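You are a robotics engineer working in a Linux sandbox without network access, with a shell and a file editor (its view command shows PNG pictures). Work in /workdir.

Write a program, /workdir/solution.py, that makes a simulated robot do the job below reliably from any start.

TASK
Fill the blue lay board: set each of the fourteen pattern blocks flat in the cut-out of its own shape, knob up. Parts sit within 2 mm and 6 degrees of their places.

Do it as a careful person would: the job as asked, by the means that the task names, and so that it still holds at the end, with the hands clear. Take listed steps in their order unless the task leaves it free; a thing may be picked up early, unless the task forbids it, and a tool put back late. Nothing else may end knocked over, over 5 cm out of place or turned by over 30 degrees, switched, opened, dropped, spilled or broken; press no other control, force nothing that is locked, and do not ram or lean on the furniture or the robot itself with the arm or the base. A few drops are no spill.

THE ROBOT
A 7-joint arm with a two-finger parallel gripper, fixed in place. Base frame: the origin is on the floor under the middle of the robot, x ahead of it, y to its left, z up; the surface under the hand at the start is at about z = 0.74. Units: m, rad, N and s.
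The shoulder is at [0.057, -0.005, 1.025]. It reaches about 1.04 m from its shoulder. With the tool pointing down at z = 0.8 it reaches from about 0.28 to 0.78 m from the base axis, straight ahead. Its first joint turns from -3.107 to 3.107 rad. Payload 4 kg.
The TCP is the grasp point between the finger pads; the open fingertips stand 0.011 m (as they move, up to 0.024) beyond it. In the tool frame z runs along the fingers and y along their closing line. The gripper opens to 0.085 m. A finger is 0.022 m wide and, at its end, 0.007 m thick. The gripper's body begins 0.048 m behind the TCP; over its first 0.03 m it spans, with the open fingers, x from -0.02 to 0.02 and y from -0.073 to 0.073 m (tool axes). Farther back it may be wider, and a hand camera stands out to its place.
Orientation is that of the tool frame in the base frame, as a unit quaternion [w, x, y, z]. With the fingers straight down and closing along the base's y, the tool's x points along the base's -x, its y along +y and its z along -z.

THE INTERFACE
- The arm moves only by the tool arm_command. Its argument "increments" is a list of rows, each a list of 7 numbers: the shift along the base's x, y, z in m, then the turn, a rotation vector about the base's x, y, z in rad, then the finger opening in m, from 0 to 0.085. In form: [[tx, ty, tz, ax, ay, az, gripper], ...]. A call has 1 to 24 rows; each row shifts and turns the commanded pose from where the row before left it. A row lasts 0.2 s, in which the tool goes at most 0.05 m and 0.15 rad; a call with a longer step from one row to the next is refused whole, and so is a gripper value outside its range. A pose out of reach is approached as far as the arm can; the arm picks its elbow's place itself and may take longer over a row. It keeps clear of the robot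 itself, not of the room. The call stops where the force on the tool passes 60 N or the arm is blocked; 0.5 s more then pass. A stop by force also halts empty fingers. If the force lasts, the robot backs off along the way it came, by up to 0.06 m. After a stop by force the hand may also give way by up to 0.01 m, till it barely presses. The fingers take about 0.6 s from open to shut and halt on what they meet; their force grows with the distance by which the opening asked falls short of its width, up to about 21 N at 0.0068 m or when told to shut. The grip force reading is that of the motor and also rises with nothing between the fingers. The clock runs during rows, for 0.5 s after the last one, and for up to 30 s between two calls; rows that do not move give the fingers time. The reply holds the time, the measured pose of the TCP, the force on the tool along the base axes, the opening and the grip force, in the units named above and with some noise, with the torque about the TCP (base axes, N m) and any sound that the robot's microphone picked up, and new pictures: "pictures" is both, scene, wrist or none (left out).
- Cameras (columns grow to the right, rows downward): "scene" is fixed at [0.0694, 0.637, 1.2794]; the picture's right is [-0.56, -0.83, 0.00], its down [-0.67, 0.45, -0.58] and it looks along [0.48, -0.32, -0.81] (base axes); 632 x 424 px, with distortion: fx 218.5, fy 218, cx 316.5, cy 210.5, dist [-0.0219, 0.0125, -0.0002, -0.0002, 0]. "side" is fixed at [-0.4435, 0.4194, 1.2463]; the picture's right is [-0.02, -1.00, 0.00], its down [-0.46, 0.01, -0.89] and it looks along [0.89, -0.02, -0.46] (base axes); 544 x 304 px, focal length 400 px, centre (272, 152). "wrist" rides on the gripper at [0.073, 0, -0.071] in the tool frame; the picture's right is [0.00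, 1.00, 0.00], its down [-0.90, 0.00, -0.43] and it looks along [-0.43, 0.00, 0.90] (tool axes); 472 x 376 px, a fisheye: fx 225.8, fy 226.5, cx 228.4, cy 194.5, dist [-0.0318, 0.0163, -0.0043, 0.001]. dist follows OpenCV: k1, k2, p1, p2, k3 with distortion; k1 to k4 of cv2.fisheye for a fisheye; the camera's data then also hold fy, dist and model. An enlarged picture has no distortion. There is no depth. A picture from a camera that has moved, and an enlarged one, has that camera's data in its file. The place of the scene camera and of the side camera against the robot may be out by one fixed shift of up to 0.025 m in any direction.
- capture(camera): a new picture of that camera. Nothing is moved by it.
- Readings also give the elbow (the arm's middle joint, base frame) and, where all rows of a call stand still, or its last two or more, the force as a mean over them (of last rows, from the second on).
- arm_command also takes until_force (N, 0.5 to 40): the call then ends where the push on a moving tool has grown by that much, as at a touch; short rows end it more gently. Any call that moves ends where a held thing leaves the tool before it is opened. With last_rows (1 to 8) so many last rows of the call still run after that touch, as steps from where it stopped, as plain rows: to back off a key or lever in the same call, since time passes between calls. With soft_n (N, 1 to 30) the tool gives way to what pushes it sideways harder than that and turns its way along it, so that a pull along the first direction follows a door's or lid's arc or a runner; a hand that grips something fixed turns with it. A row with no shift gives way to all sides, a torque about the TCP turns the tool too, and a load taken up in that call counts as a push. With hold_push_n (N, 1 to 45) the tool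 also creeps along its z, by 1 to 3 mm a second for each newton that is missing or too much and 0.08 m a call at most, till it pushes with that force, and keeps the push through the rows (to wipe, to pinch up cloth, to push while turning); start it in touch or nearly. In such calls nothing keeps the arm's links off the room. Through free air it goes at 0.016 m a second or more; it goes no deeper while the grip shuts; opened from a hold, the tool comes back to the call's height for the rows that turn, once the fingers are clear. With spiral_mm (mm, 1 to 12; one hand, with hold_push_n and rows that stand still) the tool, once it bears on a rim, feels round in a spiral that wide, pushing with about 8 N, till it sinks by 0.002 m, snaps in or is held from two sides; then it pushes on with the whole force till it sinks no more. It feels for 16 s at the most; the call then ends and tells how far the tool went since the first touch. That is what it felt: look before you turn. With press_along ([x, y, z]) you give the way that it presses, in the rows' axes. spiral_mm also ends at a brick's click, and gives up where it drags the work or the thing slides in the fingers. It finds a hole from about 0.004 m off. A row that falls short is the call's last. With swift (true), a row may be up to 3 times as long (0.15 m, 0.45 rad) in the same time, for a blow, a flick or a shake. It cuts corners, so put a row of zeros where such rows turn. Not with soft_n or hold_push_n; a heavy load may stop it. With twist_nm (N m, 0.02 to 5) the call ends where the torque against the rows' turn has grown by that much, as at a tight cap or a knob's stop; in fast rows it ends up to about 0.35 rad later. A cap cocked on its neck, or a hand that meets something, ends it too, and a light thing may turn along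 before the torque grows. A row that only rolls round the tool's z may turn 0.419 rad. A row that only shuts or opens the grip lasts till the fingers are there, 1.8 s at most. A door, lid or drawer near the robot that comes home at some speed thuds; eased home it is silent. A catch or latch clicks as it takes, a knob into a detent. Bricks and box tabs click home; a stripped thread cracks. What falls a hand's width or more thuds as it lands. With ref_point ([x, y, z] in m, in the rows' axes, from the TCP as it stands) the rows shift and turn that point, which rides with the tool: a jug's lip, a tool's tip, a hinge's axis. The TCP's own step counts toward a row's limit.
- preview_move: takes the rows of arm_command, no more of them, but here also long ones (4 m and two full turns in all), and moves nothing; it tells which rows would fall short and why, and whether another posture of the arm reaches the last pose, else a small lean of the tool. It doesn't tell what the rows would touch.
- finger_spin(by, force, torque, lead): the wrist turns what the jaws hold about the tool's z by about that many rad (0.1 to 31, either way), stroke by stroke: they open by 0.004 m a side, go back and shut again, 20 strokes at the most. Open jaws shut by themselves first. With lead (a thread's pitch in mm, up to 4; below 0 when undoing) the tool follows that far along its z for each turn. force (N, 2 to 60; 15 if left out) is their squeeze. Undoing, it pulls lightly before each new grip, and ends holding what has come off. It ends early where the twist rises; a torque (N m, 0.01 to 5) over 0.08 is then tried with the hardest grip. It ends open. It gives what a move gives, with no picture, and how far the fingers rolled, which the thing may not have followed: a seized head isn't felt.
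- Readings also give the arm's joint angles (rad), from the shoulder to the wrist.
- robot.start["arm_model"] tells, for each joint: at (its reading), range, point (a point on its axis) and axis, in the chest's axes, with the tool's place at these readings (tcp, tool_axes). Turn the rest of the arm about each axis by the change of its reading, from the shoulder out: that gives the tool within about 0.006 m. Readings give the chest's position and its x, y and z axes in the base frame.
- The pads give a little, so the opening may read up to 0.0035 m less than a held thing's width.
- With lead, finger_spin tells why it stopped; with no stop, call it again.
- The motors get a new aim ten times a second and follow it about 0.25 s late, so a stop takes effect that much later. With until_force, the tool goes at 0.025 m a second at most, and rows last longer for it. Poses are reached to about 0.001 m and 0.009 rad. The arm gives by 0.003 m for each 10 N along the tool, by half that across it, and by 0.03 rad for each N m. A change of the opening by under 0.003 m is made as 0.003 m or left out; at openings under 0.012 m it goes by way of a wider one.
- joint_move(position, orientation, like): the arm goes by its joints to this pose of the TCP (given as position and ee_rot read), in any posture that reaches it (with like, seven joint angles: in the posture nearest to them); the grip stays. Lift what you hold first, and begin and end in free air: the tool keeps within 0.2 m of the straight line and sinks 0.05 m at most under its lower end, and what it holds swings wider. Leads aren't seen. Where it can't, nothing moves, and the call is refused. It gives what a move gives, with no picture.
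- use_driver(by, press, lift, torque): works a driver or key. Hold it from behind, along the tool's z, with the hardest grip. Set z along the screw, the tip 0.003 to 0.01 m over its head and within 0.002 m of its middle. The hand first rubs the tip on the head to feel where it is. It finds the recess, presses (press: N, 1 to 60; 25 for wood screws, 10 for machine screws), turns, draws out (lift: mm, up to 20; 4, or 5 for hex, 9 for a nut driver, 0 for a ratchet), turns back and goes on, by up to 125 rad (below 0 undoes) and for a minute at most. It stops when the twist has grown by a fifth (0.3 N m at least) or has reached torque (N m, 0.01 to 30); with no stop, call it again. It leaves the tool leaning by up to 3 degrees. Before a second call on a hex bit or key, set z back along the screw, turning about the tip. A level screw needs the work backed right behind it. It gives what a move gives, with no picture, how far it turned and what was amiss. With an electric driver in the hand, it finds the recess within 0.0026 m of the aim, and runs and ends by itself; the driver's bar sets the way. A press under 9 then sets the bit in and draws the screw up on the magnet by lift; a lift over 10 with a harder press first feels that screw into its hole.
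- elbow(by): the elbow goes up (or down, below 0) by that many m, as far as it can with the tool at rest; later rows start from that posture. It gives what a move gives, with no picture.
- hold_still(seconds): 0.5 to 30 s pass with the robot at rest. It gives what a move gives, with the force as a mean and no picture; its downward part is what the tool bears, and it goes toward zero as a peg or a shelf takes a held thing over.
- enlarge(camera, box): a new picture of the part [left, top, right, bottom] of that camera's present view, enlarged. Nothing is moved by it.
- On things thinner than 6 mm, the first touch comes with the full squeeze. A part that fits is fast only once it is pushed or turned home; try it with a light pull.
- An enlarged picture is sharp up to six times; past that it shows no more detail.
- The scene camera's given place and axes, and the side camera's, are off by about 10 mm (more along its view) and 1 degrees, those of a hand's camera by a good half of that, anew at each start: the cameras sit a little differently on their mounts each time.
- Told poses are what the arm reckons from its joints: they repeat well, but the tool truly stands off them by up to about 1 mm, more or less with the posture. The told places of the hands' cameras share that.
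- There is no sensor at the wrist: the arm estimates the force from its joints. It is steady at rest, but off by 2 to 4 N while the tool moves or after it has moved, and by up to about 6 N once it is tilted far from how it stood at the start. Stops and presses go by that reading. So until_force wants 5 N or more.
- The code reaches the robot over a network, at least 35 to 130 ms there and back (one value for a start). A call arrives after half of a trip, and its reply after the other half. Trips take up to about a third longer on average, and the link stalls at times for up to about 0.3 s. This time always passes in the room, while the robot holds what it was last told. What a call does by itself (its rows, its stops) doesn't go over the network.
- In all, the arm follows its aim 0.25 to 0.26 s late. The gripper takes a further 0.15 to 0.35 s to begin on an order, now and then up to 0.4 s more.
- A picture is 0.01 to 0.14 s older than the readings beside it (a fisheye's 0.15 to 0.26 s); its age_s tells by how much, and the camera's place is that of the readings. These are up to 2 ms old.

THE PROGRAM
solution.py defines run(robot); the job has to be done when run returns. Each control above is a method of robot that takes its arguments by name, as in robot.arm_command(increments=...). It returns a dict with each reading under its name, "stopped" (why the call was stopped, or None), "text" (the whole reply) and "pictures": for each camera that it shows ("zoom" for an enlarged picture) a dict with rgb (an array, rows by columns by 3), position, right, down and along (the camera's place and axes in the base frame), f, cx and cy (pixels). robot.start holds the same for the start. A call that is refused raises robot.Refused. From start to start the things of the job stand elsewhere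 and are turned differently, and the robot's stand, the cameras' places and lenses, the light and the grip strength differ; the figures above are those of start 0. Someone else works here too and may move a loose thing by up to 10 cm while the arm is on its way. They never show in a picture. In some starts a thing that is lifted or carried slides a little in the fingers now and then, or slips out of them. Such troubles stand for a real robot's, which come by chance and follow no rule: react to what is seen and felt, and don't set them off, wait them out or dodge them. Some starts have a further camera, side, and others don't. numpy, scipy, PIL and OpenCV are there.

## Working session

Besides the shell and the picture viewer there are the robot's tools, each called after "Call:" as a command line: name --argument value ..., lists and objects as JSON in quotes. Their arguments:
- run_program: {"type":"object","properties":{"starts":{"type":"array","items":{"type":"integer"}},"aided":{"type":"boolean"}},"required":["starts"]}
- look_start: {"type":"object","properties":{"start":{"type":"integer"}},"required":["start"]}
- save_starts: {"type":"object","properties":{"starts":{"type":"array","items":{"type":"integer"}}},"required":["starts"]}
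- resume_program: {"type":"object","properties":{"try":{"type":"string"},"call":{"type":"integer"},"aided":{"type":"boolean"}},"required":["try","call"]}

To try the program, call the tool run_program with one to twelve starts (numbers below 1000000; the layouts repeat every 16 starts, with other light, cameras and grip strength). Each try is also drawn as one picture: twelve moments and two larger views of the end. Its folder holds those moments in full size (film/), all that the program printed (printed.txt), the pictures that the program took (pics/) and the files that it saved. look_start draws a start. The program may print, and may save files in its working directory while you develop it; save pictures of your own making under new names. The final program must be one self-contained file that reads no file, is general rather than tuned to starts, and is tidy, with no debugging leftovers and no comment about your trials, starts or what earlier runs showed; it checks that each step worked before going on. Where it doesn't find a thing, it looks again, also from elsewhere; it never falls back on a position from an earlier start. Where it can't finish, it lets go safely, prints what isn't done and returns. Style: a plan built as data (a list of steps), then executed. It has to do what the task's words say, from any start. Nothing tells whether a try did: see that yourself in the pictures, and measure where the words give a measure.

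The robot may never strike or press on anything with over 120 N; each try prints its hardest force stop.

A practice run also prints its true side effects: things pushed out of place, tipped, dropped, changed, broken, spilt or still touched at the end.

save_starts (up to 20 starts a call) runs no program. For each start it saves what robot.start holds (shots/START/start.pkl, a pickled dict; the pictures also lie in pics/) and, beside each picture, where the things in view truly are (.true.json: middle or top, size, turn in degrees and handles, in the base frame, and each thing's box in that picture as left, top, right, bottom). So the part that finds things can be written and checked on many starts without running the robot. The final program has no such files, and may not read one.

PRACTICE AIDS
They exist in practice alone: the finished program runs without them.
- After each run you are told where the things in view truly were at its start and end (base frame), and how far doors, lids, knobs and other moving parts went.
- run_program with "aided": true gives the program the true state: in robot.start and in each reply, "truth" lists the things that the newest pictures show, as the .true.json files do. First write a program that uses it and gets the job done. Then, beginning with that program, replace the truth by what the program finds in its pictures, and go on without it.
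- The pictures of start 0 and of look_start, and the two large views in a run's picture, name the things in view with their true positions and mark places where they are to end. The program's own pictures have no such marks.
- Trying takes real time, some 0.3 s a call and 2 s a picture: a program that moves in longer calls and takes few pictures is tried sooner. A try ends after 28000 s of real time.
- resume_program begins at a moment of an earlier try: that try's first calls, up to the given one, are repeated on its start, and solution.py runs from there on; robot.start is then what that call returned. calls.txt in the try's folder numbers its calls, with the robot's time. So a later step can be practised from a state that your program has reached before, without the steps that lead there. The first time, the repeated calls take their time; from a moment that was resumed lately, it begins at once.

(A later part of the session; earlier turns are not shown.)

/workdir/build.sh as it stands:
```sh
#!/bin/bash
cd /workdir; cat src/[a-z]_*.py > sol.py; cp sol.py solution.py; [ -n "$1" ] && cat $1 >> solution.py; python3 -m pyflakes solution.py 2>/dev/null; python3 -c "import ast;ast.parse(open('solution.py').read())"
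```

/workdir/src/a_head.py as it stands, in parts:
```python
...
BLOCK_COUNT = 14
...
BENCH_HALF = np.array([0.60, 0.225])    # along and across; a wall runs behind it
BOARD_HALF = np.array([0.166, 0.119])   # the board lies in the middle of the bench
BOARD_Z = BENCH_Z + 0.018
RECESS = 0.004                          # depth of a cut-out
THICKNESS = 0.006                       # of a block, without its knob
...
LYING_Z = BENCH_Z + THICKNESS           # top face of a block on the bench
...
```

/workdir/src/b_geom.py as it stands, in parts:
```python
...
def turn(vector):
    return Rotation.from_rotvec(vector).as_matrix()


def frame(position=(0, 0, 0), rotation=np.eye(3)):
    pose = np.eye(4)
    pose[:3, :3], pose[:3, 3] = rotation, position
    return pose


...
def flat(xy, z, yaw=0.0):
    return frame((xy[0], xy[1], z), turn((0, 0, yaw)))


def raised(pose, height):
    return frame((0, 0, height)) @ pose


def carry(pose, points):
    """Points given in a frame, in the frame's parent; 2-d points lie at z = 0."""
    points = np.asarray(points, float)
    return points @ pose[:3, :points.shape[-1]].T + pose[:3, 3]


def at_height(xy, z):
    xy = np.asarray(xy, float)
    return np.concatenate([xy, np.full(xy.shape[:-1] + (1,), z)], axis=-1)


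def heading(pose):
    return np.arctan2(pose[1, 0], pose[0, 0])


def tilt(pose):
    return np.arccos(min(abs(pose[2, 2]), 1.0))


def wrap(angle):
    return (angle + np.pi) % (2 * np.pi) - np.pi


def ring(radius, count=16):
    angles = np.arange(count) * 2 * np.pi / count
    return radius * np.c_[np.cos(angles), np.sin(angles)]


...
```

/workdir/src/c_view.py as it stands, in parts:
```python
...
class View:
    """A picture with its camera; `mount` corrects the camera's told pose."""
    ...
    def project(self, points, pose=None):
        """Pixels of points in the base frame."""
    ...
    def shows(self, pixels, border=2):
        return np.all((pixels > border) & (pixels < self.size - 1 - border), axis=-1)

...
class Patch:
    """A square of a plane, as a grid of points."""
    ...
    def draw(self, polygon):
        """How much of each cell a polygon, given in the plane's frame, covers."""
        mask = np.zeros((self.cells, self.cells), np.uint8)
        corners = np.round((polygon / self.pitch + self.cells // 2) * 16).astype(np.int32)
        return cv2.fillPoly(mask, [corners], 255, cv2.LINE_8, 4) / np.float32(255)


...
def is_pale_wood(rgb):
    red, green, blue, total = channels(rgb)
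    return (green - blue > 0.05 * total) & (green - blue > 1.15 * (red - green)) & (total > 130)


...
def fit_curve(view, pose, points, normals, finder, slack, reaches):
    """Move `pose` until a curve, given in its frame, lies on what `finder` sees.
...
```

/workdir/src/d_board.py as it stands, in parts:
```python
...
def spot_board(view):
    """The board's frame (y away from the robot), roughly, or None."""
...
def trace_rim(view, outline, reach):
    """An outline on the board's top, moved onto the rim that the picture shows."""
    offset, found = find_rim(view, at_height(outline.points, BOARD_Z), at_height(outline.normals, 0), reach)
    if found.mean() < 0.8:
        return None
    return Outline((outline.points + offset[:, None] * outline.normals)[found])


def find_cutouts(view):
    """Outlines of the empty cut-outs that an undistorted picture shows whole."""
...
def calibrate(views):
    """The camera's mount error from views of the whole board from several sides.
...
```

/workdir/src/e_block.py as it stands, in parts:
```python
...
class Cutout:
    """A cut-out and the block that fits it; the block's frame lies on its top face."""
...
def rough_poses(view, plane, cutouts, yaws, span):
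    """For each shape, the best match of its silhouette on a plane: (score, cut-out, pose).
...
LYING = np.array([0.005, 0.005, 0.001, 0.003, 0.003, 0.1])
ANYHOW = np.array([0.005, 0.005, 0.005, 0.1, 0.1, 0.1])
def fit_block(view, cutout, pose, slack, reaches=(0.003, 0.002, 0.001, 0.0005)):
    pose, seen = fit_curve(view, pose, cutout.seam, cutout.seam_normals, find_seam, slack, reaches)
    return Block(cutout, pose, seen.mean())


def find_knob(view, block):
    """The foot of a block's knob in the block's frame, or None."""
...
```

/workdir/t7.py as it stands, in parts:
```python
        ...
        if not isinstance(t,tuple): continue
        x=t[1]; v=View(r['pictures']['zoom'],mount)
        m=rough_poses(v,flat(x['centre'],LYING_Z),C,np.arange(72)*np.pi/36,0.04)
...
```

View /workdir/v/a.png

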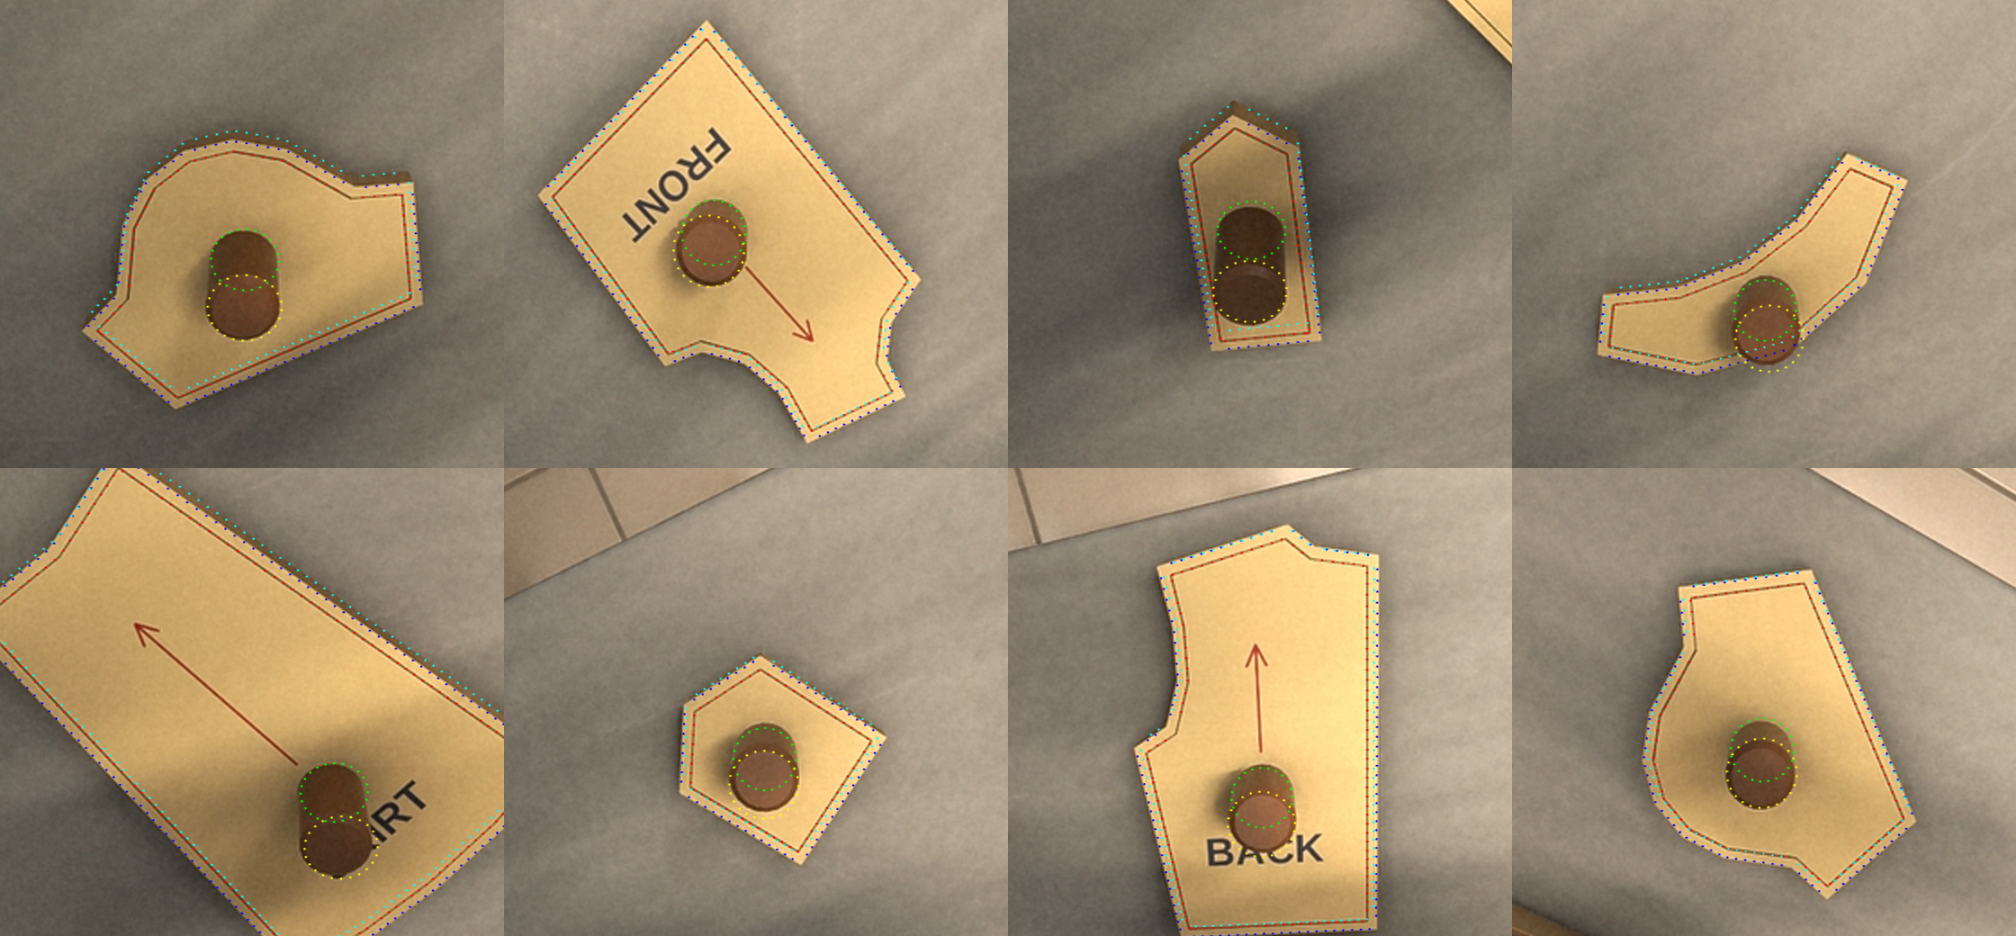

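```bash
cd /workdir; cat > src/f_arm.py <<'EOF'

# ---------------------------------------------------------------- the arm

class Trouble(Exception):
    """A step did not work out."""


DOWN = np.diag([-1.0, 1.0, -1.0])   # the tool pointing down, camera towards -x
FINGERTIP = 0.024                   # beyond the TCP, on a knob
FINGER_HALF_WIDTH = 0.011
WRIST = 0.310                       # behind the TCP
ARM_REACH = 0.712                   # from shoulder to wrist, elbow still a little bent
WALL_GAP = 0.012
HAND = np.array([                   # balls that cover the hand: x, y, z and radius, tool frame
    [0, 0.016, 0.012, 0.015], [0, -0.016, 0.012, 0.015],
    [0, 0.030, -0.025, 0.018], [0, -0.030, -0.025, 0.018],
    [0, 0.054, -0.060, 0.020], [0, -0.054, -0.060, 0.020],
    [0, 0, -0.120, 0.043], [0, 0, -0.200, 0.046], [0, 0, -WRIST, 0.075],
    [-0.042, 0.008, -0.115, 0.022], [-0.042, -0.008, -0.115, 0.022],
    [0.060, 0.025, -0.150, 0.026], [0.060, -0.025, -0.150, 0.026],
    [0.087, 0, -0.092, 0.027]])


def tool_pose(position, yaw, lean=0.0):
    """The tool looking along `yaw`, its wrist leant forward about the closing line."""
    return frame(position, turn((0, 0, yaw)) @ turn((0, lean, 0)) @ DOWN)


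def to_posture(pose):
    """Position, lean about the base's x and y, and yaw."""
    lean = np.cross((0, 0, -1), pose[:3, 2]) / np.sinc(tilt(pose) / np.pi)
    return np.r_[pose[:3, 3], lean[:2], heading(turn(-lean) @ pose[:3, :3] @ DOWN)]


def to_pose(posture):
    return frame(posture[:3], turn((*posture[3:5], 0)) @ turn((0, 0, posture[5])) @ DOWN)


class Arm:
    """Motion that keeps off the wall, and the hand camera."""

    def __init__(self, robot):
        self.robot = robot
        self.note(robot.start)
        self.lens = View(robot.start["pictures"]["wrist"])
        self.bracket = np.linalg.inv(self.pose) @ self.lens.told
        self.mount = np.eye(4)
        self.shoulder = np.add(robot.start["chest position"], robot.start["arm_model"]["point"][1])
        self.opening = min(self.width, 0.085)
        self.bench = None
        self.load = np.zeros((0, 3))    # outline of the held block, tool frame

    def note(self, reply):
        w, x, y, z = reply["ee_rot"]
        self.pose = frame(reply["position"], Rotation.from_quat((x, y, z, w)).as_matrix())
        self.width, self.roll = reply["opening"], reply["joint angles"][6]
        self.force = np.array(reply["wrist_force"])
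        return reply

    def wall_excess(self, pose):
        """How much too close to the wall the hand or its load would be."""
        if self.bench is None:
            return -np.inf
        local = np.linalg.inv(self.bench) @ pose
        far = np.r_[carry(local, HAND[:, :3])[:, 1] + HAND[:, 3], carry(local, self.load)[:, 1]]
        return far.max() - (BENCH_HALF[1] - WALL_GAP)

    def reach_excess(self, pose):
        return np.linalg.norm(carry(pose, (0, 0, -WRIST)) - self.shoulder) - ARM_REACH

    def allows(self, pose):
        return self.wall_excess(pose) <= 0 and self.reach_excess(pose) <= 0

    def within_bounds(self, pose):
        """The pose shifted sideways until it is in reach and clear of the wall."""
        pose = pose.copy()
        for _ in range(6):
            outward = (pose[:3, 3] - self.shoulder)[:2]
            pose[:2, 3] -= max(self.reach_excess(pose), 0) * outward / np.linalg.norm(outward)
            if self.wall_excess(pose) > 0:
                pose[:2, 3] -= self.wall_excess(pose) * self.bench[:2, 1]
        return pose

    def swing(self, start, end):
        """How far the arm turns about its base between two positions."""
        (x0, y0), (x1, y1) = start[:2] - self.shoulder[:2], end[:2] - self.shoulder[:2]
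        return wrap(np.arctan2(y1, x1) - np.arctan2(y0, x0))

    def roll_at(self, pose):
        """Roughly the last joint's angle at a pose."""
        here, there = to_posture(self.pose), to_posture(pose)
        return wrap(self.roll + there[5] - here[5] - self.swing(here, there))

    def routes(self, start, roll, poses):
        """Ways through the poses, as postures: the wrist may turn either way round."""
        if not poses:
            yield [start]
            return
        end = to_posture(poses[0])
        short = wrap(end[5] - start[5])
        after = roll + short - self.swing(start, end)
        for lap in sorted((0, -2 * np.pi, 2 * np.pi), key=lambda lap: abs(after + lap) + 0.05 * abs(lap)):
            if abs(after + lap) < 4.0:
                posture = np.r_[end[:5], start[5] + short + lap]
                for rest in self.routes(posture, after + lap, poses[1:]):
                    yield [start] + rest

    def rows(self, start, end, shift=0.04, angle=0.12):
        """Rows from one posture to another, bowing away from the wall where needed."""
        postures = np.linspace(start, end, 121)
        excess = np.array([self.wall_excess(to_pose(posture)) for posture in postures])
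        if excess.max() > 0:
            allowed = np.linspace(max(excess[0], 0), max(excess[-1], 0), len(postures))
            postures[:, :2] -= np.outer(np.maximum(excess - allowed, 0), self.bench[:2, 1])
        steps = np.diff(postures, axis=0)
        effort = np.r_[0, np.cumsum(np.maximum(np.linalg.norm(steps[:, :3], axis=1) / shift,
                                               np.linalg.norm(steps[:, 3:], axis=1) / angle) + 1e-6)]
        marks = np.linspace(0, effort[-1], int(np.ceil(effort[-1])) + 1)
        poses = [to_pose(np.array([np.interp(mark, effort, part) for part in postures.T])) for mark in marks]
        return [[*(b[:3, 3] - a[:3, 3]).tolist(),
                 *Rotation.from_matrix(b[:3, :3] @ a[:3, :3].T).as_rotvec().tolist(), self.opening]
                for a, b in zip(poses, poses[1:])]

    def route(self, poses):
        """A way through the poses that the arm can go, or None."""
        for route in self.routes(to_posture(self.pose), self.roll, poses):
            rows = [row for a, b in zip(route, route[1:]) for row in self.rows(a, b, 0.3, 0.9)]
            try:
                if "would fall short" not in self.robot.preview_move(increments=rows):
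                    return route
            except self.robot.Refused:
                continue
        return None

    def send(self, rows, **options):
        """Run rows; returns why they were stopped, if they were."""
        for first in range(0, len(rows), 24):
            reply = self.note(self.robot.arm_command(increments=rows[first:first + 24], **options))
            if reply["stopped"]:
                return reply["stopped"]
        return None

    def rest(self, count=2):
        return [[0.0] * 6 + [self.opening]] * count

    def shift(self, pose, pace=0.04, **options):
        """A short straight move; returns why it was stopped, if it was."""
        start, end = to_posture(self.pose), to_posture(pose)
        end[5] = start[5] + wrap(end[5] - start[5])
        return self.send(self.rows(start, end, pace) + self.rest(), **options)

    def travel(self, pose):
        """A move through free air."""
        route = self.route([pose])
        if route is None:
            raise Trouble("the arm finds no way to its next pose")
        stopped = self.send(self.rows(*route) + self.rest())
        if stopped or np.linalg.norm(self.pose[:3, 3] - pose[:3, 3]) > 0.008:
            raise Trouble(f"the arm did not arrive ({stopped})")

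    def rise(self, z):
        if self.pose[2, 3] < z - 0.003:
            self.shift(raised(self.pose, z - self.pose[2, 3]), pace=0.02)

    def grip(self, opening):
        self.opening = opening
        self.send(self.rest(4))

    def camera(self, pose):
        return pose @ self.bracket @ self.mount

    def picture(self):
        return View(self.robot.capture(camera="wrist")["pictures"]["wrist"], self.mount)

    def close_up(self, points):
        """An enlarged, undistorted picture that just holds the given points."""
        lens, camera = self.lens, self.camera(self.pose)
        rays = carry(np.linalg.inv(camera), points)
        rays = rays[:, :2] / np.maximum(rays[:, 2:], 0.02)
        wanted = np.array([rays.min(axis=0), rays.max(axis=0)])
        pixels = lens.project(points, camera)
        box = np.array([pixels.min(axis=0), pixels.max(axis=0)])
        matrix = np.array([[lens.focal[0], 0, lens.centre[0]], [0, lens.focal[1], lens.centre[1]], [0, 0, 1]])
        for _ in range(12):     # the picture is cut round the box's undistorted outline
            box = np.clip(box, [[0, 0], [20, 20]], [lens.size - 20, lens.size])
            box[1] = np.maximum(box[1], box[0] + 20)
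            grid = np.stack(np.meshgrid(*np.linspace(box[0], box[1], 5).T), axis=-1).reshape(1, -1, 2)
            got = cv2.fisheye.undistortPoints(grid, matrix, np.array(lens.dist))[0]
            asked = box.copy()
            box += 0.6 * lens.focal * (np.arctan(wanted) - np.arctan([got.min(axis=0), got.max(axis=0)]))
        reply = self.robot.enlarge(camera="wrist", box=np.round(asked).astype(int).ravel().tolist())
        return View(reply["pictures"]["zoom"], self.mount)

EOF
cat > src/g_job.py <<'EOF'

# ---------------------------------------------------------------- the job

CARRY_Z = 0.824         # TCP height at which a held block clears all knobs
LOOK_Z = 0.855
SURVEY_Z = 0.930
APPROACH_OPENING = 0.028
RELEASE_OPENING = 0.022
HOVER = 0.002           # of a block's underside over the board, for lining up
YAWS = np.arange(24) * np.pi / 12

IN_HAND = np.array([0.003, 0.003, 0.003, 0.004, 0.004, 0.1])
BOARD_SLACK = np.array([0.003, 0.003, 0.002, 0.003, 0.003, 0.02])


def trace(*words):
    pass


def grasp_pose(block, yaw, lean):
    """The tool on the knob, the fingertips just clear of the block's top."""
    tips = 0.0025 + FINGER_HALF_WIDTH * abs(np.sin(lean))
    pose = block.pose @ tool_pose((*block.knob, 0.013), yaw - heading(block.pose), lean)
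    return pose @ frame((0, 0, (0.013 - tips) / np.cos(lean) - FINGERTIP))


class Job:
    def __init__(self, robot):
        self.robot, self.arm = robot, Arm(robot)
        self.cutouts = []
        self.board = np.eye(4)      # how the board has moved since it was read
        self.spots = []             # where loose blocks were seen
        self.block = None           # the block being dealt with
        self.hold = None            # its pose in the tool frame while it is held

    # ----- looking

    def view_pose(self, points, z):
        """A tool pose at height z from which the camera sees the points well."""
        arm, middle = self.arm, points.mean(axis=0)
        options = []
        for yaw in YAWS:
            pose = tool_pose((*middle[:2], z), yaw)
            camera = arm.camera(pose)
            ahead = 0.15 * (camera[2, 3] - middle[2]) * np.array([np.cos(yaw), np.sin(yaw)])
            pose[:2, 3] += middle[:2] - ahead - camera[:2, 3]
            pose = arm.within_bounds(pose)
            camera = arm.camera(pose)
            pixels = arm.lens.project(points, camera)
            hidden = ~arm.lens.shows(pixels, 5) | (pixels[:, 1] > arm.lens.centre[1] + 45)
            roll = arm.roll_at(pose)
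            cost = 3 * hidden.mean() + 6 * np.linalg.norm(camera[:2, 3] - middle[:2]) \
                + 0.1 * abs(roll - arm.roll) + max(abs(roll) - 2.3, 0)
            options.append((cost, pose))
        return self.first_reachable([pose] for _, pose in sorted(options, key=lambda option: option[0]))[0]

    def first_reachable(self, options):
        for count, poses in enumerate(options):
            if count < 30 and self.arm.route(poses):
                return poses
        raise Trouble("out of the arm's reach")

    # ----- steps

    def find_board(self):
        arm = self.arm
        for picture in self.robot.start["pictures"].values():
            if arm.bench is None:
                arm.bench = spot_board(View(picture))
        if arm.bench is None:
            raise Trouble("the board is nowhere to be seen")

    def read_board(self):
        arm = self.arm
        arm.opening = 0.085
        corners = np.array([(1, 1), (1, -1), (-1, -1), (-1, 1)]) * (BOARD_HALF + 0.005)
        facing = heading(arm.bench) + np.pi / 2
        stations = [(0, (0, -0.045), 0.27), (1, (0.06, 0.05), 0.31), (2, (0.05, 0.045), 0.27),
                    (3, (-0.06, -0.07), 0.31), (2, (-0.07, 0.0), 0.30)]
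        poses = []
        for quarter, place, height in stations:
            pose = tool_pose((0, 0, 0), facing + quarter * np.pi / 2)
            pose[:3, 3] = carry(arm.bench, (*place, height)) - arm.camera(pose)[:3, 3]
            pose = arm.within_bounds(pose)
            roll = arm.roll_at(pose)
            pose[:3, :3] = turn((0, 0, np.clip(roll, -2.6, 2.6) - roll)) @ pose[:3, :3]
            poses.append(arm.within_bounds(pose))
        views, details = [], []
        for pose in sorted(poses, key=lambda pose: abs(arm.roll_at(pose) - np.sign(arm.roll) * np.pi)):
            arm.travel(pose)
            if not views:
                bench = spot_board(arm.picture())
                arm.bench = arm.bench if bench is None else bench
            view = arm.close_up(carry(arm.bench, corners))
            outlines = find_cutouts(view)
            trace("overview", len(outlines), view.focal[0])
            if len(outlines) >= 8:
                views.append(view)
            if len(outlines) == BLOCK_COUNT and not details:
                details = [(view, arm.close_up(points)) for points in tiles(outlines)]
        if len(views) < 3 or not details:
            raise Trouble("the board could not be read")
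        arm.mount, error = calibrate(views)
        trace("mount", arm.mount[:3, 3] * 1e3, Rotation.from_matrix(arm.mount[:3, :3]).as_rotvec() * 1e3, error)
        if error > 0.5:
            raise Trouble("the views of the board disagree")
        overview = details[0][0]
        for _, view in details:
            view.pose = view.told @ np.linalg.inv(overview.told) @ overview.pose
        self.cutouts = [Cutout(sharpen(outline, [view for _, view in details])) for outline in find_cutouts(overview)]
        bench = spot_board(overview)
        arm.bench = arm.bench if bench is None else bench
        trace("bench", arm.bench[:2, 3], heading(arm.bench), len(details), np.sort([c.outline.area * 1e6 for c in self.cutouts]).round())

    def survey(self):
        arm = self.arm
        arm.rise(CARRY_Z)
        arm.opening = 0.085
        side = np.sign(carry(np.linalg.inv(arm.bench), arm.pose[:3, 3])[0]) or 1
        sightings = []
        for along in side * np.array([0.42, 0.21, 0, -0.21, -0.42]):
            points = carry(arm.bench, np.array([(1, 1), (1, -1), (-1, -1), (-1, 1)]) * (0.1, 0.2) + (along, 0))
            arm.travel(self.view_pose(points, SURVEY_Z))
            sightings += find_wood(arm.picture(), arm.bench, self.seated_edges())
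        self.spots = []
        for _, spot in sorted(sightings, key=lambda sighting: sighting[0]):
            if all(np.linalg.norm(spot - other) > 0.04 for other in self.spots):
                self.spots.append(spot)
        trace("spots", len(self.spots), np.round(self.spots, 3).tolist())

    def seated_edges(self):
        return [carry(self.board @ cutout.seat, cutout.edge) for cutout in self.cutouts if cutout.filled]

    def on_board(self, spot, margin=0.0):
        local = carry(np.linalg.inv(self.board @ self.arm.bench), at_height(spot[:2], BOARD_Z))
        return np.all(np.abs(local[:2]) < BOARD_HALF + margin)

    def identify(self, spot):
        arm = self.arm
        arm.rise(CARRY_Z)
        arm.opening = APPROACH_OPENING if arm.reach_excess(tool_pose((*spot, LOOK_Z), 0)) < 0.03 else 0.085
        level = BOARD_Z + THICKNESS if self.on_board(spot) else LYING_Z
        points = at_height(spot + ring(0.075), level)
        arm.travel(self.view_pose(points, LOOK_Z))
        view = arm.close_up(points)
        wanted = [cutout for cutout in self.cutouts if not cutout.filled]
        matches = rough_poses(view, flat(spot, level), wanted, np.arange(72) * np.pi / 36, 0.04)
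        block = max((fit_block(view, cutout, pose, LYING) for _, cutout, pose in matches[:4]),
                    key=lambda block: block.score)
        trace("identify", spot, self.cutouts.index(block.cutout), round(matches[0][0], 2), round(block.score, 2), block.pose[:3, 3])
        if block.score < 0.7:
            raise Trouble("no block where one was seen")
        block.knob = find_knob(view, block)
        if block.knob is None:
            raise Trouble("a block shows no knob")
        self.block = block

    def grasps_for_seating(self):
        """Upright grasps, best first, each with the pose over the cut-out that it leads to."""
        arm, block = self.arm, self.block
        options = []
        for yaw in YAWS:
            grasp = grasp_pose(block, yaw, 0.0)
            hold = np.linalg.inv(grasp) @ block.pose
            goal = self.board @ block.cutout.seat @ np.linalg.inv(hold)
            if arm.allows(grasp) and arm.allows(goal):
                rolls = arm.roll_at(grasp), arm.roll_at(goal)
                cost = 0.1 * abs(rolls[0] - arm.roll) + 0.1 * abs(rolls[1] - rolls[0]) - 30 * hold[0, 3] \
                    + 3 * sum(max(abs(roll) - 2.2, 0) for roll in rolls)
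                options.append((cost, [raised(grasp, 0.05), grasp, raised(goal, 0.04), goal]))
        return [poses for _, poses in sorted(options, key=lambda option: option[0])]

    def take(self, grasp):
        arm, block = self.arm, self.block
        arm.opening = APPROACH_OPENING
        arm.travel(raised(grasp, 0.05))
        view = arm.close_up(carry(block.pose, ring(block.cutout.radius + 0.012)))
        seen = fit_block(view, block.cutout, block.pose, LYING)
        seen.knob = find_knob(view, seen)
        trace("pre-grasp", round(seen.score, 2), (seen.pose[:3, 3] - block.pose[:3, 3]) * 1e3, block.knob * 1e3, None if seen.knob is None else seen.knob * 1e3)
        if seen.score < 0.45:
            raise Trouble("a block was moved")
        grasp = seen.pose @ np.linalg.inv(block.pose) @ grasp
        grasp = frame(grasp[:3, 3], arm.pose[:3, :3])
        block.pose = seen.pose
        arm.shift(raised(grasp, 0.022))
        if arm.shift(grasp, pace=0.005, until_force=10):
            raise Trouble("the fingers met something on their way down")
        arm.grip(0.0)
        trace("grip", arm.width, arm.force)
        if not 0.008 < arm.width < 0.016:
            raise Trouble("the fingers did not close on a knob")
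        self.hold = np.linalg.inv(arm.pose) @ block.pose
        arm.load = carry(self.hold, block.cutout.edge[::8])
        arm.rise(CARRY_Z)

    def pick(self):
        self.take(self.first_reachable(self.grasps_for_seating())[1])

    def let_go(self):
        self.arm.grip(RELEASE_OPENING)
        self.hold, self.arm.load = None, np.zeros((0, 3))
        self.arm.rise(CARRY_Z)

    def bring_near(self):
        """A block that can't be taken upright is first moved to a free place with a leaning hand."""
        if self.grasps_for_seating():
            return
        arm, block = self.arm, self.block
        here = block.pose[:2, 3]
        others = [spot for spot in self.spots if np.linalg.norm(spot - here) > 0.04]
        places = [carry(arm.bench, (side * along, across))[:2] for side in (1, -1)
                  for along in np.arange(0.25, 0.5, 0.03) for across in np.arange(-0.12, 0.07, 0.03)]
        places = [place for place in places if 0.42 < np.linalg.norm(place - arm.shoulder[:2]) < 0.62
                  and not self.on_board(place, block.cutout.radius + 0.03)
                  and all(np.linalg.norm(place - other) > block.cutout.radius + 0.08 for other in others)]
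        places.sort(key=lambda place: np.linalg.norm(place - here))
        options = []
        for lean in np.radians([-10, 10, -15, 15, -20, 20, -25, 25, -30, 30, 35, 40, 45]):
            for yaw in YAWS:
                grasp = grasp_pose(block, yaw, lean)
                if arm.allows(grasp) and arm.allows(raised(grasp, 0.05)):
                    options.append((abs(lean) + 0.3 * max(abs(arm.roll_at(grasp)) - 2.4, 0)
                                    + 2 * max(arm.wall_excess(grasp), arm.reach_excess(grasp), -0.02), grasp))

        def ways():
            for _, grasp in sorted(options, key=lambda option: option[0]):
                for place in places[:1]:
                    goal = flat(place, 0, arm.swing(here, place)) @ flat(-here, 0) @ grasp
                    if arm.allows(goal):
                        yield [raised(grasp, 0.05), grasp, raised(goal, 0.05), goal]

        _, grasp, above, goal = self.first_reachable(ways())
        trace("fetch", np.degrees(tilt(grasp)), grasp[:3, 3], goal[:3, 3])
        self.take(grasp)
        goal[2, 3] += LYING_Z - (goal @ self.hold)[2, 3]
        arm.travel(raised(goal, CARRY_Z - goal[2, 3]))
        arm.shift(raised(goal, 0.012))
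        arm.shift(raised(goal, -0.0005), pace=0.004, until_force=7)
        place = (arm.pose @ self.hold)[:2, 3]
        self.let_go()
        self.spots = others + [place]
        self.identify(place)

    def fit_board(self, view, blockers):
        """Bring the board's pose up to date from the rims that nothing hides."""
        rim = np.vstack([cutout.rim for cutout in self.cutouts])
        normals = np.vstack([cutout.rim_normals for cutout in self.cutouts])
        pixels = view.project(carry(self.board, at_height(rim, BOARD_Z)))
        mask = np.zeros(view.size[::-1], np.uint8)
        for edge in blockers + self.seated_edges():
            for drop in np.linspace(0, min(THICKNESS, edge[:, 2].mean() - BOARD_Z), 3):
                cv2.fillPoly(mask, [np.round(view.project(edge - (0, 0, drop))).astype(np.int32)], 1)
        mask = cv2.dilate(mask, np.ones((7, 7)))
        free = view.shows(pixels, 8)
        free[free] = mask[tuple(np.round(pixels[free]).astype(int).T[::-1])] == 0
        if free.sum() < 60:
            raise Trouble("too little of the board is in view")
        origin = rim[free].mean(axis=0)
        pose, seen = fit_curve(view, self.board @ flat(origin, BOARD_Z), rim[free] - origin, normals[free],
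                               find_rim, BOARD_SLACK, (0.003, 0.001, 0.0005))
        if seen.sum() < max(50, 0.4 * len(seen)):
            raise Trouble("the board is not where it was")
        trace("  board", int(seen.sum()), len(seen), (pose[:3, 3] - (*origin, BOARD_Z)) * 1e3, Rotation.from_matrix(pose[:3, :3]).as_rotvec() * 1e3)
        return pose @ np.linalg.inv(flat(origin, BOARD_Z))

    def measure(self):
        """Block and board from one picture: the block's pose and that of its seat."""
        arm, cutout = self.arm, self.block.cutout
        guess = arm.pose @ self.hold
        view = arm.close_up(np.vstack([carry(guess, 1.15 * cutout.edge),
                                       carry(self.board @ cutout.seat, ring(0.05))]))
        free = fit_block(view, cutout, guess, ANYHOW)
        block = fit_block(view, cutout, guess, IN_HAND)
        if block.score < 0.3:
            raise Trouble("the block is no longer in the hand as it was")
        seat = self.fit_board(view, [carry(block.pose, cutout.edge)]) @ cutout.seat
        for name, b in (("  held", block), ("  free", free)):
            rel = np.linalg.inv(seat) @ b.pose
            trace(name, round(b.score, 2), rel[:3, 3] * 1e3, np.degrees(Rotation.from_matrix(rel[:3, :3]).as_rotvec()), "misfit %.2f" % (misfit(cutout, b.pose, seat) * 1e3), "hold", (np.linalg.inv(arm.pose) @ b.pose)[:3, 3] * 1e3)
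        self.hold = np.linalg.inv(arm.pose) @ block.pose
        return block.pose, seat

    def pose_for(self, goal):
        return goal @ np.linalg.inv(self.hold)

    def bring_over(self):
        arm = self.arm
        goal = self.pose_for(self.board @ self.block.cutout.seat)
        arm.travel(raised(goal, CARRY_Z - goal[2, 3]))

    def insert(self):
        arm, cutout = self.arm, self.block.cutout
        pose, seat = self.measure()
        for _ in range(4):
            for _ in range(4):
                arm.shift(self.pose_for(raised(seat, RECESS + HOVER)), pace=0.015)
                pose, seat = self.measure()
                if misfit(cutout, pose, seat) < 0.0004:
                    break
            stopped = arm.shift(self.pose_for(raised(seat, -0.0003)), pace=0.002, until_force=8)
            trace("lowered", stopped, arm.force)
            pose, seat = self.measure()
            if proud(cutout, pose, seat) < 0.0018:
                return
        raise Trouble("a block does not go into its cut-out")

    def check(self):
        arm, cutout = self.arm, self.block.cutout
        seat = self.board @ cutout.seat
        view = arm.close_up(carry(seat, ring(max(cutout.radius + 0.01, 0.055))))
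        block = fit_block(view, cutout, seat, np.array([0.003, 0.003, 0.003, 0.02, 0.02, 0.1]))
        seat = self.fit_board(view, [carry(block.pose, cutout.edge)]) @ cutout.seat
        rel = np.linalg.inv(seat) @ block.pose
        trace("check", round(block.score, 2), rel[:3, 3] * 1e3, np.degrees(Rotation.from_matrix(rel[:3, :3]).as_rotvec()), proud(cutout, block.pose, seat) * 1e3)
        cutout.filled = True
        self.spots = [spot for spot in self.spots if np.linalg.norm(spot - self.block.pose[:2, 3]) > 0.04]


def misfit(cutout, pose, seat):
    """How far a block's edge is from its place at most, seen from above."""
    return np.linalg.norm(carry(np.linalg.inv(seat) @ pose, cutout.edge)[:, :2] - cutout.edge, axis=1).max()


def proud(cutout, pose, seat):
    """How far a block's edge stands above its place at most."""
    return carry(np.linalg.inv(seat) @ pose, cutout.edge)[:, 2].max()


def tiles(outlines):
    """Groups of neighbouring outlines, as points, each small enough for one sharp picture."""
    groups = []
    for outline in sorted(outlines, key=lambda outline: -outline.area):
        points = at_height(outline.points + 0.006 * outline.normals, BOARD_Z)[::6]
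        sizes = [cv2.minEnclosingCircle(np.vstack([group, points])[:, :2].astype(np.float32))[1] for group in groups]
        if sizes and min(sizes) < 0.085:
            groups[np.argmin(sizes)] = np.vstack([groups[np.argmin(sizes)], points])
        else:
            groups.append(points)
    return groups


def sharpen(outline, views):
    """An outline traced again in the sharpest picture that holds it whole."""
    points = at_height(outline.points, BOARD_Z)
    for view in sorted(views, key=lambda view: -view.focal[0]):
        if view.shows(view.project(points), 7).all():
            for reach in (0.001, 0.0003):
                outline = trace_rim(view, outline, reach) or outline
            break
    return outline


def find_wood(view, bench, known):
    """Pieces of pale wood on the bench, except the known outlines: (distance from the camera, place)."""
    patch = Patch(flat(view.pose[:2, 3], LYING_Z + 0.004), 400, 0.0015)
    colours = view.colours(patch.points) / view.tint
    local = carry(np.linalg.inv(bench), patch.points)[..., :2]
    pale = is_pale_wood(colours) & np.all(np.abs(local) < BENCH_HALF + (-0.015, 0.005), axis=-1)
    for edge in known:
        outline = view.pose[:3, 3] + (edge - view.pose[:3, 3]) * (
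            (patch.pose[2, 3] - view.pose[2, 3]) / (edge[:, 2:] - view.pose[2, 3]))
        pale &= cv2.dilate(patch.draw(carry(np.linalg.inv(patch.pose), outline)[:, :2]), np.ones((5, 5))) == 0
    pale = cv2.morphologyEx(pale.astype(np.uint8), cv2.MORPH_OPEN, np.ones((3, 3)))
    count, labels = cv2.connectedComponents(cv2.dilate(pale, np.ones((7, 7))))
    sightings = []
    for label in range(1, count):
        points = patch.points[(labels == label) & (pale > 0)][:, :2]
        distance = np.linalg.norm(points.mean(axis=0) - view.pose[:2, 3])
        if len(points) * patch.pitch ** 2 > 2.5e-4 and distance < 0.26:
            sightings.append((distance, points.mean(axis=0)))
    return sightings


def run(robot):
    job = Job(robot)
    job.find_board()
    job.read_board()
    job.survey()
    order = sorted(job.spots, key=lambda s: not job.arm.allows(tool_pose((*s, 0.77), heading(job.arm.bench) + np.pi / 2)))
    for spot in order:
        try:
            job.identify(spot)
            job.bring_near()
            job.pick()
            job.bring_over()
            job.insert()
            job.let_go()
            job.check()
        except Trouble as trouble:
            trace("TROUBLE", trouble)
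            if job.hold is not None:
                job.let_go()
    job.arm.rise(0.9)
EOF
cat > dbg.py <<'EOF'


# ---- development logging (not part of the final program)
import pickle as _pickle, traceback as _tb, time as _time
np.set_printoptions(precision=2, suppress=True, linewidth=200)
_run = run
_out = None
_calls = []
def trace(*words):
    print("%3d" % len(_calls), *[np.round(w, 4).tolist() if isinstance(w, np.ndarray) and np.abs(w).max() < 1.0 and words[0] in ("identify", "fetch", "bench") else w for w in words], file=_out, flush=True)
class _Spy:
    def __init__(self, robot):
        self._r = robot; self.start = robot.start; self.Refused = robot.Refused
    def __getattr__(self, name):
        def call(**kw):
            try:
                r = getattr(self._r, name)(**kw)
            except self._r.Refused as e:
                _calls.append((name, kw, "refused " + str(e))); trace("REFUSED", name, str(e)[:200]); raise
            _calls.append((name, kw, {k: v for k, v in r.items() if k != "pictures"} | {"pictures": {c: dict(p, rgb=cv2.imencode(".png", p["rgb"])[1]) for c, p in r.get("pictures", {}).items()}}))
            if r.get("stopped") and "until_force" not in kw: trace("STOPPED", r["stopped"])
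            extra = [k for k in r if "sound" in k or "heard" in k]
            if extra: trace("SOUND", {k: r[k] for k in extra})
            return r
        return call
def run(robot):
    global _out
    _out = open("out.txt", "w"); t0 = _time.time()
    try:
        _run(_Spy(robot))
    except Exception:
        _tb.print_exc(file=_out); _tb.print_exc()
    finally:
        _pickle.dump((robot.start, _calls), open("log.pkl", "wb")); trace("real s", round(_time.time() - t0), "cpu", round(_time.process_time())); _out.close()
EOF
./build.sh dbg.py
```

```text
(no output)
```

Call:
run_program --starts '[1]' --aided true

```text
start 1: the program ran to its end; ended at 408 s after 413 calls; force stops 0; side effects: none; picture: runs/006_start1/film.png
truly, at the start (base frame, m): skirt block middle [0.585, -0.469, 0.753], turned -101.0 degrees; skirt block middle [0.644, 0.461, 0.753], turned -147.0 degrees; bodice block middle [0.356, -0.323, 0.753], turned 151.0 degrees; bodice block middle [0.499, 0.375, 0.753], turned -110.0 degrees; bodice block middle [0.531, 0.27, 0.753], turned -117.0 degrees; bodice block middle [0.406, -0.212, 0.753], turned 98.0 degrees; sleeve block middle [0.397, 0.268, 0.753], turned -177.0 degrees; sleeve block middle [0.66, -0.357, 0.753], turned -146.0 degrees; yoke block middle [0.454, 0.495, 0.753], turned 8.0 degrees; collar block middle [0.56, -0.29, 0.753], turned -53.0 degrees; facing block middle [0.371, 0.419, 0.753], turned 105.0 degrees; pocket block middle [0.447, -0.385, 0.753], turned 3.0 degrees; cuff block middle [0.63, -0.253, 0.753], turned -113.0 degrees; cuff block middle [0.305, 0.228, 0.753], turned -115.0 degrees; lay board middle [0.525, 0.002, 0.749], turned -90.0 degrees
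truly, at the end (base frame, m): skirt block middle [0.484, 0.121, 0.767], turned -90.0 degrees; skirt block middle [0.483, 0.056, 0.767], turned 90.0 degrees; bodice block middle [0.591, 0.13, 0.767], turned -90.0 degrees; bodice block middle [0.591, 0.07, 0.767], turned -90.0 degrees; bodice block middle [0.592, 0.011, 0.767], turned -90.0 degrees; bodice block middle [0.591, -0.046, 0.767], turned -90.0 degrees; sleeve block middle [0.516, -0.019, 0.767], turned -90.0 degrees; sleeve block middle [0.57, -0.117, 0.767], turned -90.0 degrees; yoke block middle [0.617, -0.117, 0.767], turned -90.0 degrees; collar block middle [0.469, -0.019, 0.767], turned -90.0 degrees; facing block middle [0.515, -0.085, 0.767], turned -90.0 degrees; pocket block middle [0.515, -0.134, 0.767], turned -90.0 degrees; cuff block middle [0.434, -0.007, 0.767], turned -90.0 degrees; cuff block middle [0.47, -0.097, 0.767], turned -90.0 degrees; lay board middle [0.525, 0.002, 0.749], turned -90.0 degrees
```

```bash
cd /workdir; head -20 runs/006_start1/out.txt | cut -c1-260; grep -c held runs/006_start1/out.txt; grep -E "lowered|check|TROUBLE|fetch|SOUND|real|STOP|REFUS" runs/006_start1/out.txt | cut -c1-170
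```

```text
  4 overview 14 280.0
 13 overview 14 418.4
 16 overview 14 296.9
 19 overview 14 306.7
 22 overview 14 367.7
 22 mount [-0.88 -4.33 -7.92] [-13.95   3.14  -4.48] 0.03350037044123779
 22 bench [0.5245, 0.003] -1.5707963267948968 6 [1127. 1150. 1151. 1176. 1358. 1890. 2539. 2542. 3552. 3555. 3720. 3723. 5214. 5952.]
 42 spots 14 [[0.493, 0.376], [0.558, -0.289], [0.58, -0.468], [0.45, -0.385], [0.53, 0.272], [0.411, -0.21], [0.628, -0.25], [0.639, 0.463], [0.455, 0.491], [0.401, 0.27], [0.375, 0.419], [0.367, -0.312], [0.655, -0.357], [0.311, 0.229]]
 46 identify [0.4934, 0.3758] 11 1.79 1.0 [0.4929, 0.3754, 0.7451]
 50 pre-grasp 1.0 [-0.68  0.37 -0.08] [-8.   1.2] [-7.2  1.2]
 53 grip 0.0127 [1.4 0.5 2.4]
 57   board 298 334 [-0.45  0.2   0.38] [ 0.44 -2.02 -0.33]
 57   held 0.64 [ 0.62 -0.21 38.25] [ 0.13  0.23 -0.24] misfit 0.79 hold [ 8.44  2.1  25.61]
 57   free 0.64 [ 0.62 -0.21 38.25] [ 0.13  0.23 -0.24] misfit 0.79 hold [ 8.44  2.1  25.61]
 59   board 253 314 [-0.31 -0.05 -0.06] [ 0.25 -3.06 -0.34]
 59   held 0.66 [0.24 0.56 6.13] [-0.28 -0.01 -0.23] misfit 0.77 hold [ 8.2   1.89 25.51]
 59   free 0.66 [0.24 0.55 6.13] [-0.24 -0.   -0.23] misfit 0.77 hold [ 8.2   1.89 25.51]
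 61   board 259 324 [-0.27 -0.16 -0.04] [ 0.31 -2.78 -0.04]
 61   held 0.66 [-0.4   0.2   6.16] [ 0.14 -0.35  0.25] misfit 0.61 hold [ 8.12  2.12 25.8 ]
 61   free 0.66 [-0.4   0.2   6.16] [ 0.13 -0.35  0.26] misfit 0.61 hold [ 8.12  2.12 25.8 ]
62
 66 lowered None [-0.8  2.   0.7]
 70 check 0.87 [-0.42 -0.3  -0.87] [ 0.2   0.35 -0.16] -0.5803886124882661
 90 lowered None [0.1 2.2 0.5]
 94 check 0.76 [ 0.58  1.45 -2.97] [ 0.97 -1.1  -0.33] -2.4415583013873854
118 lowered None [0.7 0.4 0.3]
122 check 0.91 [-0.11 -0.03 -0.37] [ 0.07  0.08 -0.12] -0.27345008121751063
140 lowered None [1.4 1.  1. ]
144 check 0.87 [ 0.62  0.12 -1.38] [ 0.22 -0.06  0.09] -1.3008941032500856
166 lowered None [-0.6  0.   0.7]
170 check 0.89 [-0.51  0.19 -1.34] [-0.16  0.67 -0.48] -0.8280691620158667
189 lowered None [ 1.   2.1 -0.4]
193 check 0.94 [-0.29  0.32 -0.55] [ 0.4   0.2  -0.27] -0.2685837816859744
211 lowered None [-0.7 -0.8  1.7]
215 check 0.85 [ 0.09 -0.08 -1.33] [-0.63 -0.29  0.25] -1.0234754146087022
239 lowered None [0.  0.6 2. ]
243 check 0.9 [-0.55 -0.17 -1.17] [-0.85 -0.67  0.15] -0.5726437247827594
267 lowered None [-0.1  0.8  0. ]
271 check 1.0 [-0.12  0.15 -0.73] [-0.14  0.1  -0.21] -0.6267793010305177
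296 lowered None [0.3 1.5 1.5]
300 check 0.84 [-0.29  0.06 -2.01] [ 1.68  0.14 -0.38] -1.373306245262219
324 lowered None [0.6 1.6 3.3]
328 check 0.95 [ 0.07 -0.3  -0.17] [0.09 0.1  0.06] -0.07245308382951701
346 lowered None [0.1 0.8 1.5]
350 check 0.92 [ 0.12 -0.41 -1.44] [-0.19 -0.14 -0.11] -1.3130574003992384
367 TROUBLE too little of the board is in view
374 fetch 9.860033501749133 [0.6268, 0.4831, 0.7729] [0.51, 0.3904, 0.7729]
409 lowered None [-0.1  0.6  2.9]
410 TROUBLE too little of the board is in view
413 real s 357 cpu 20
```

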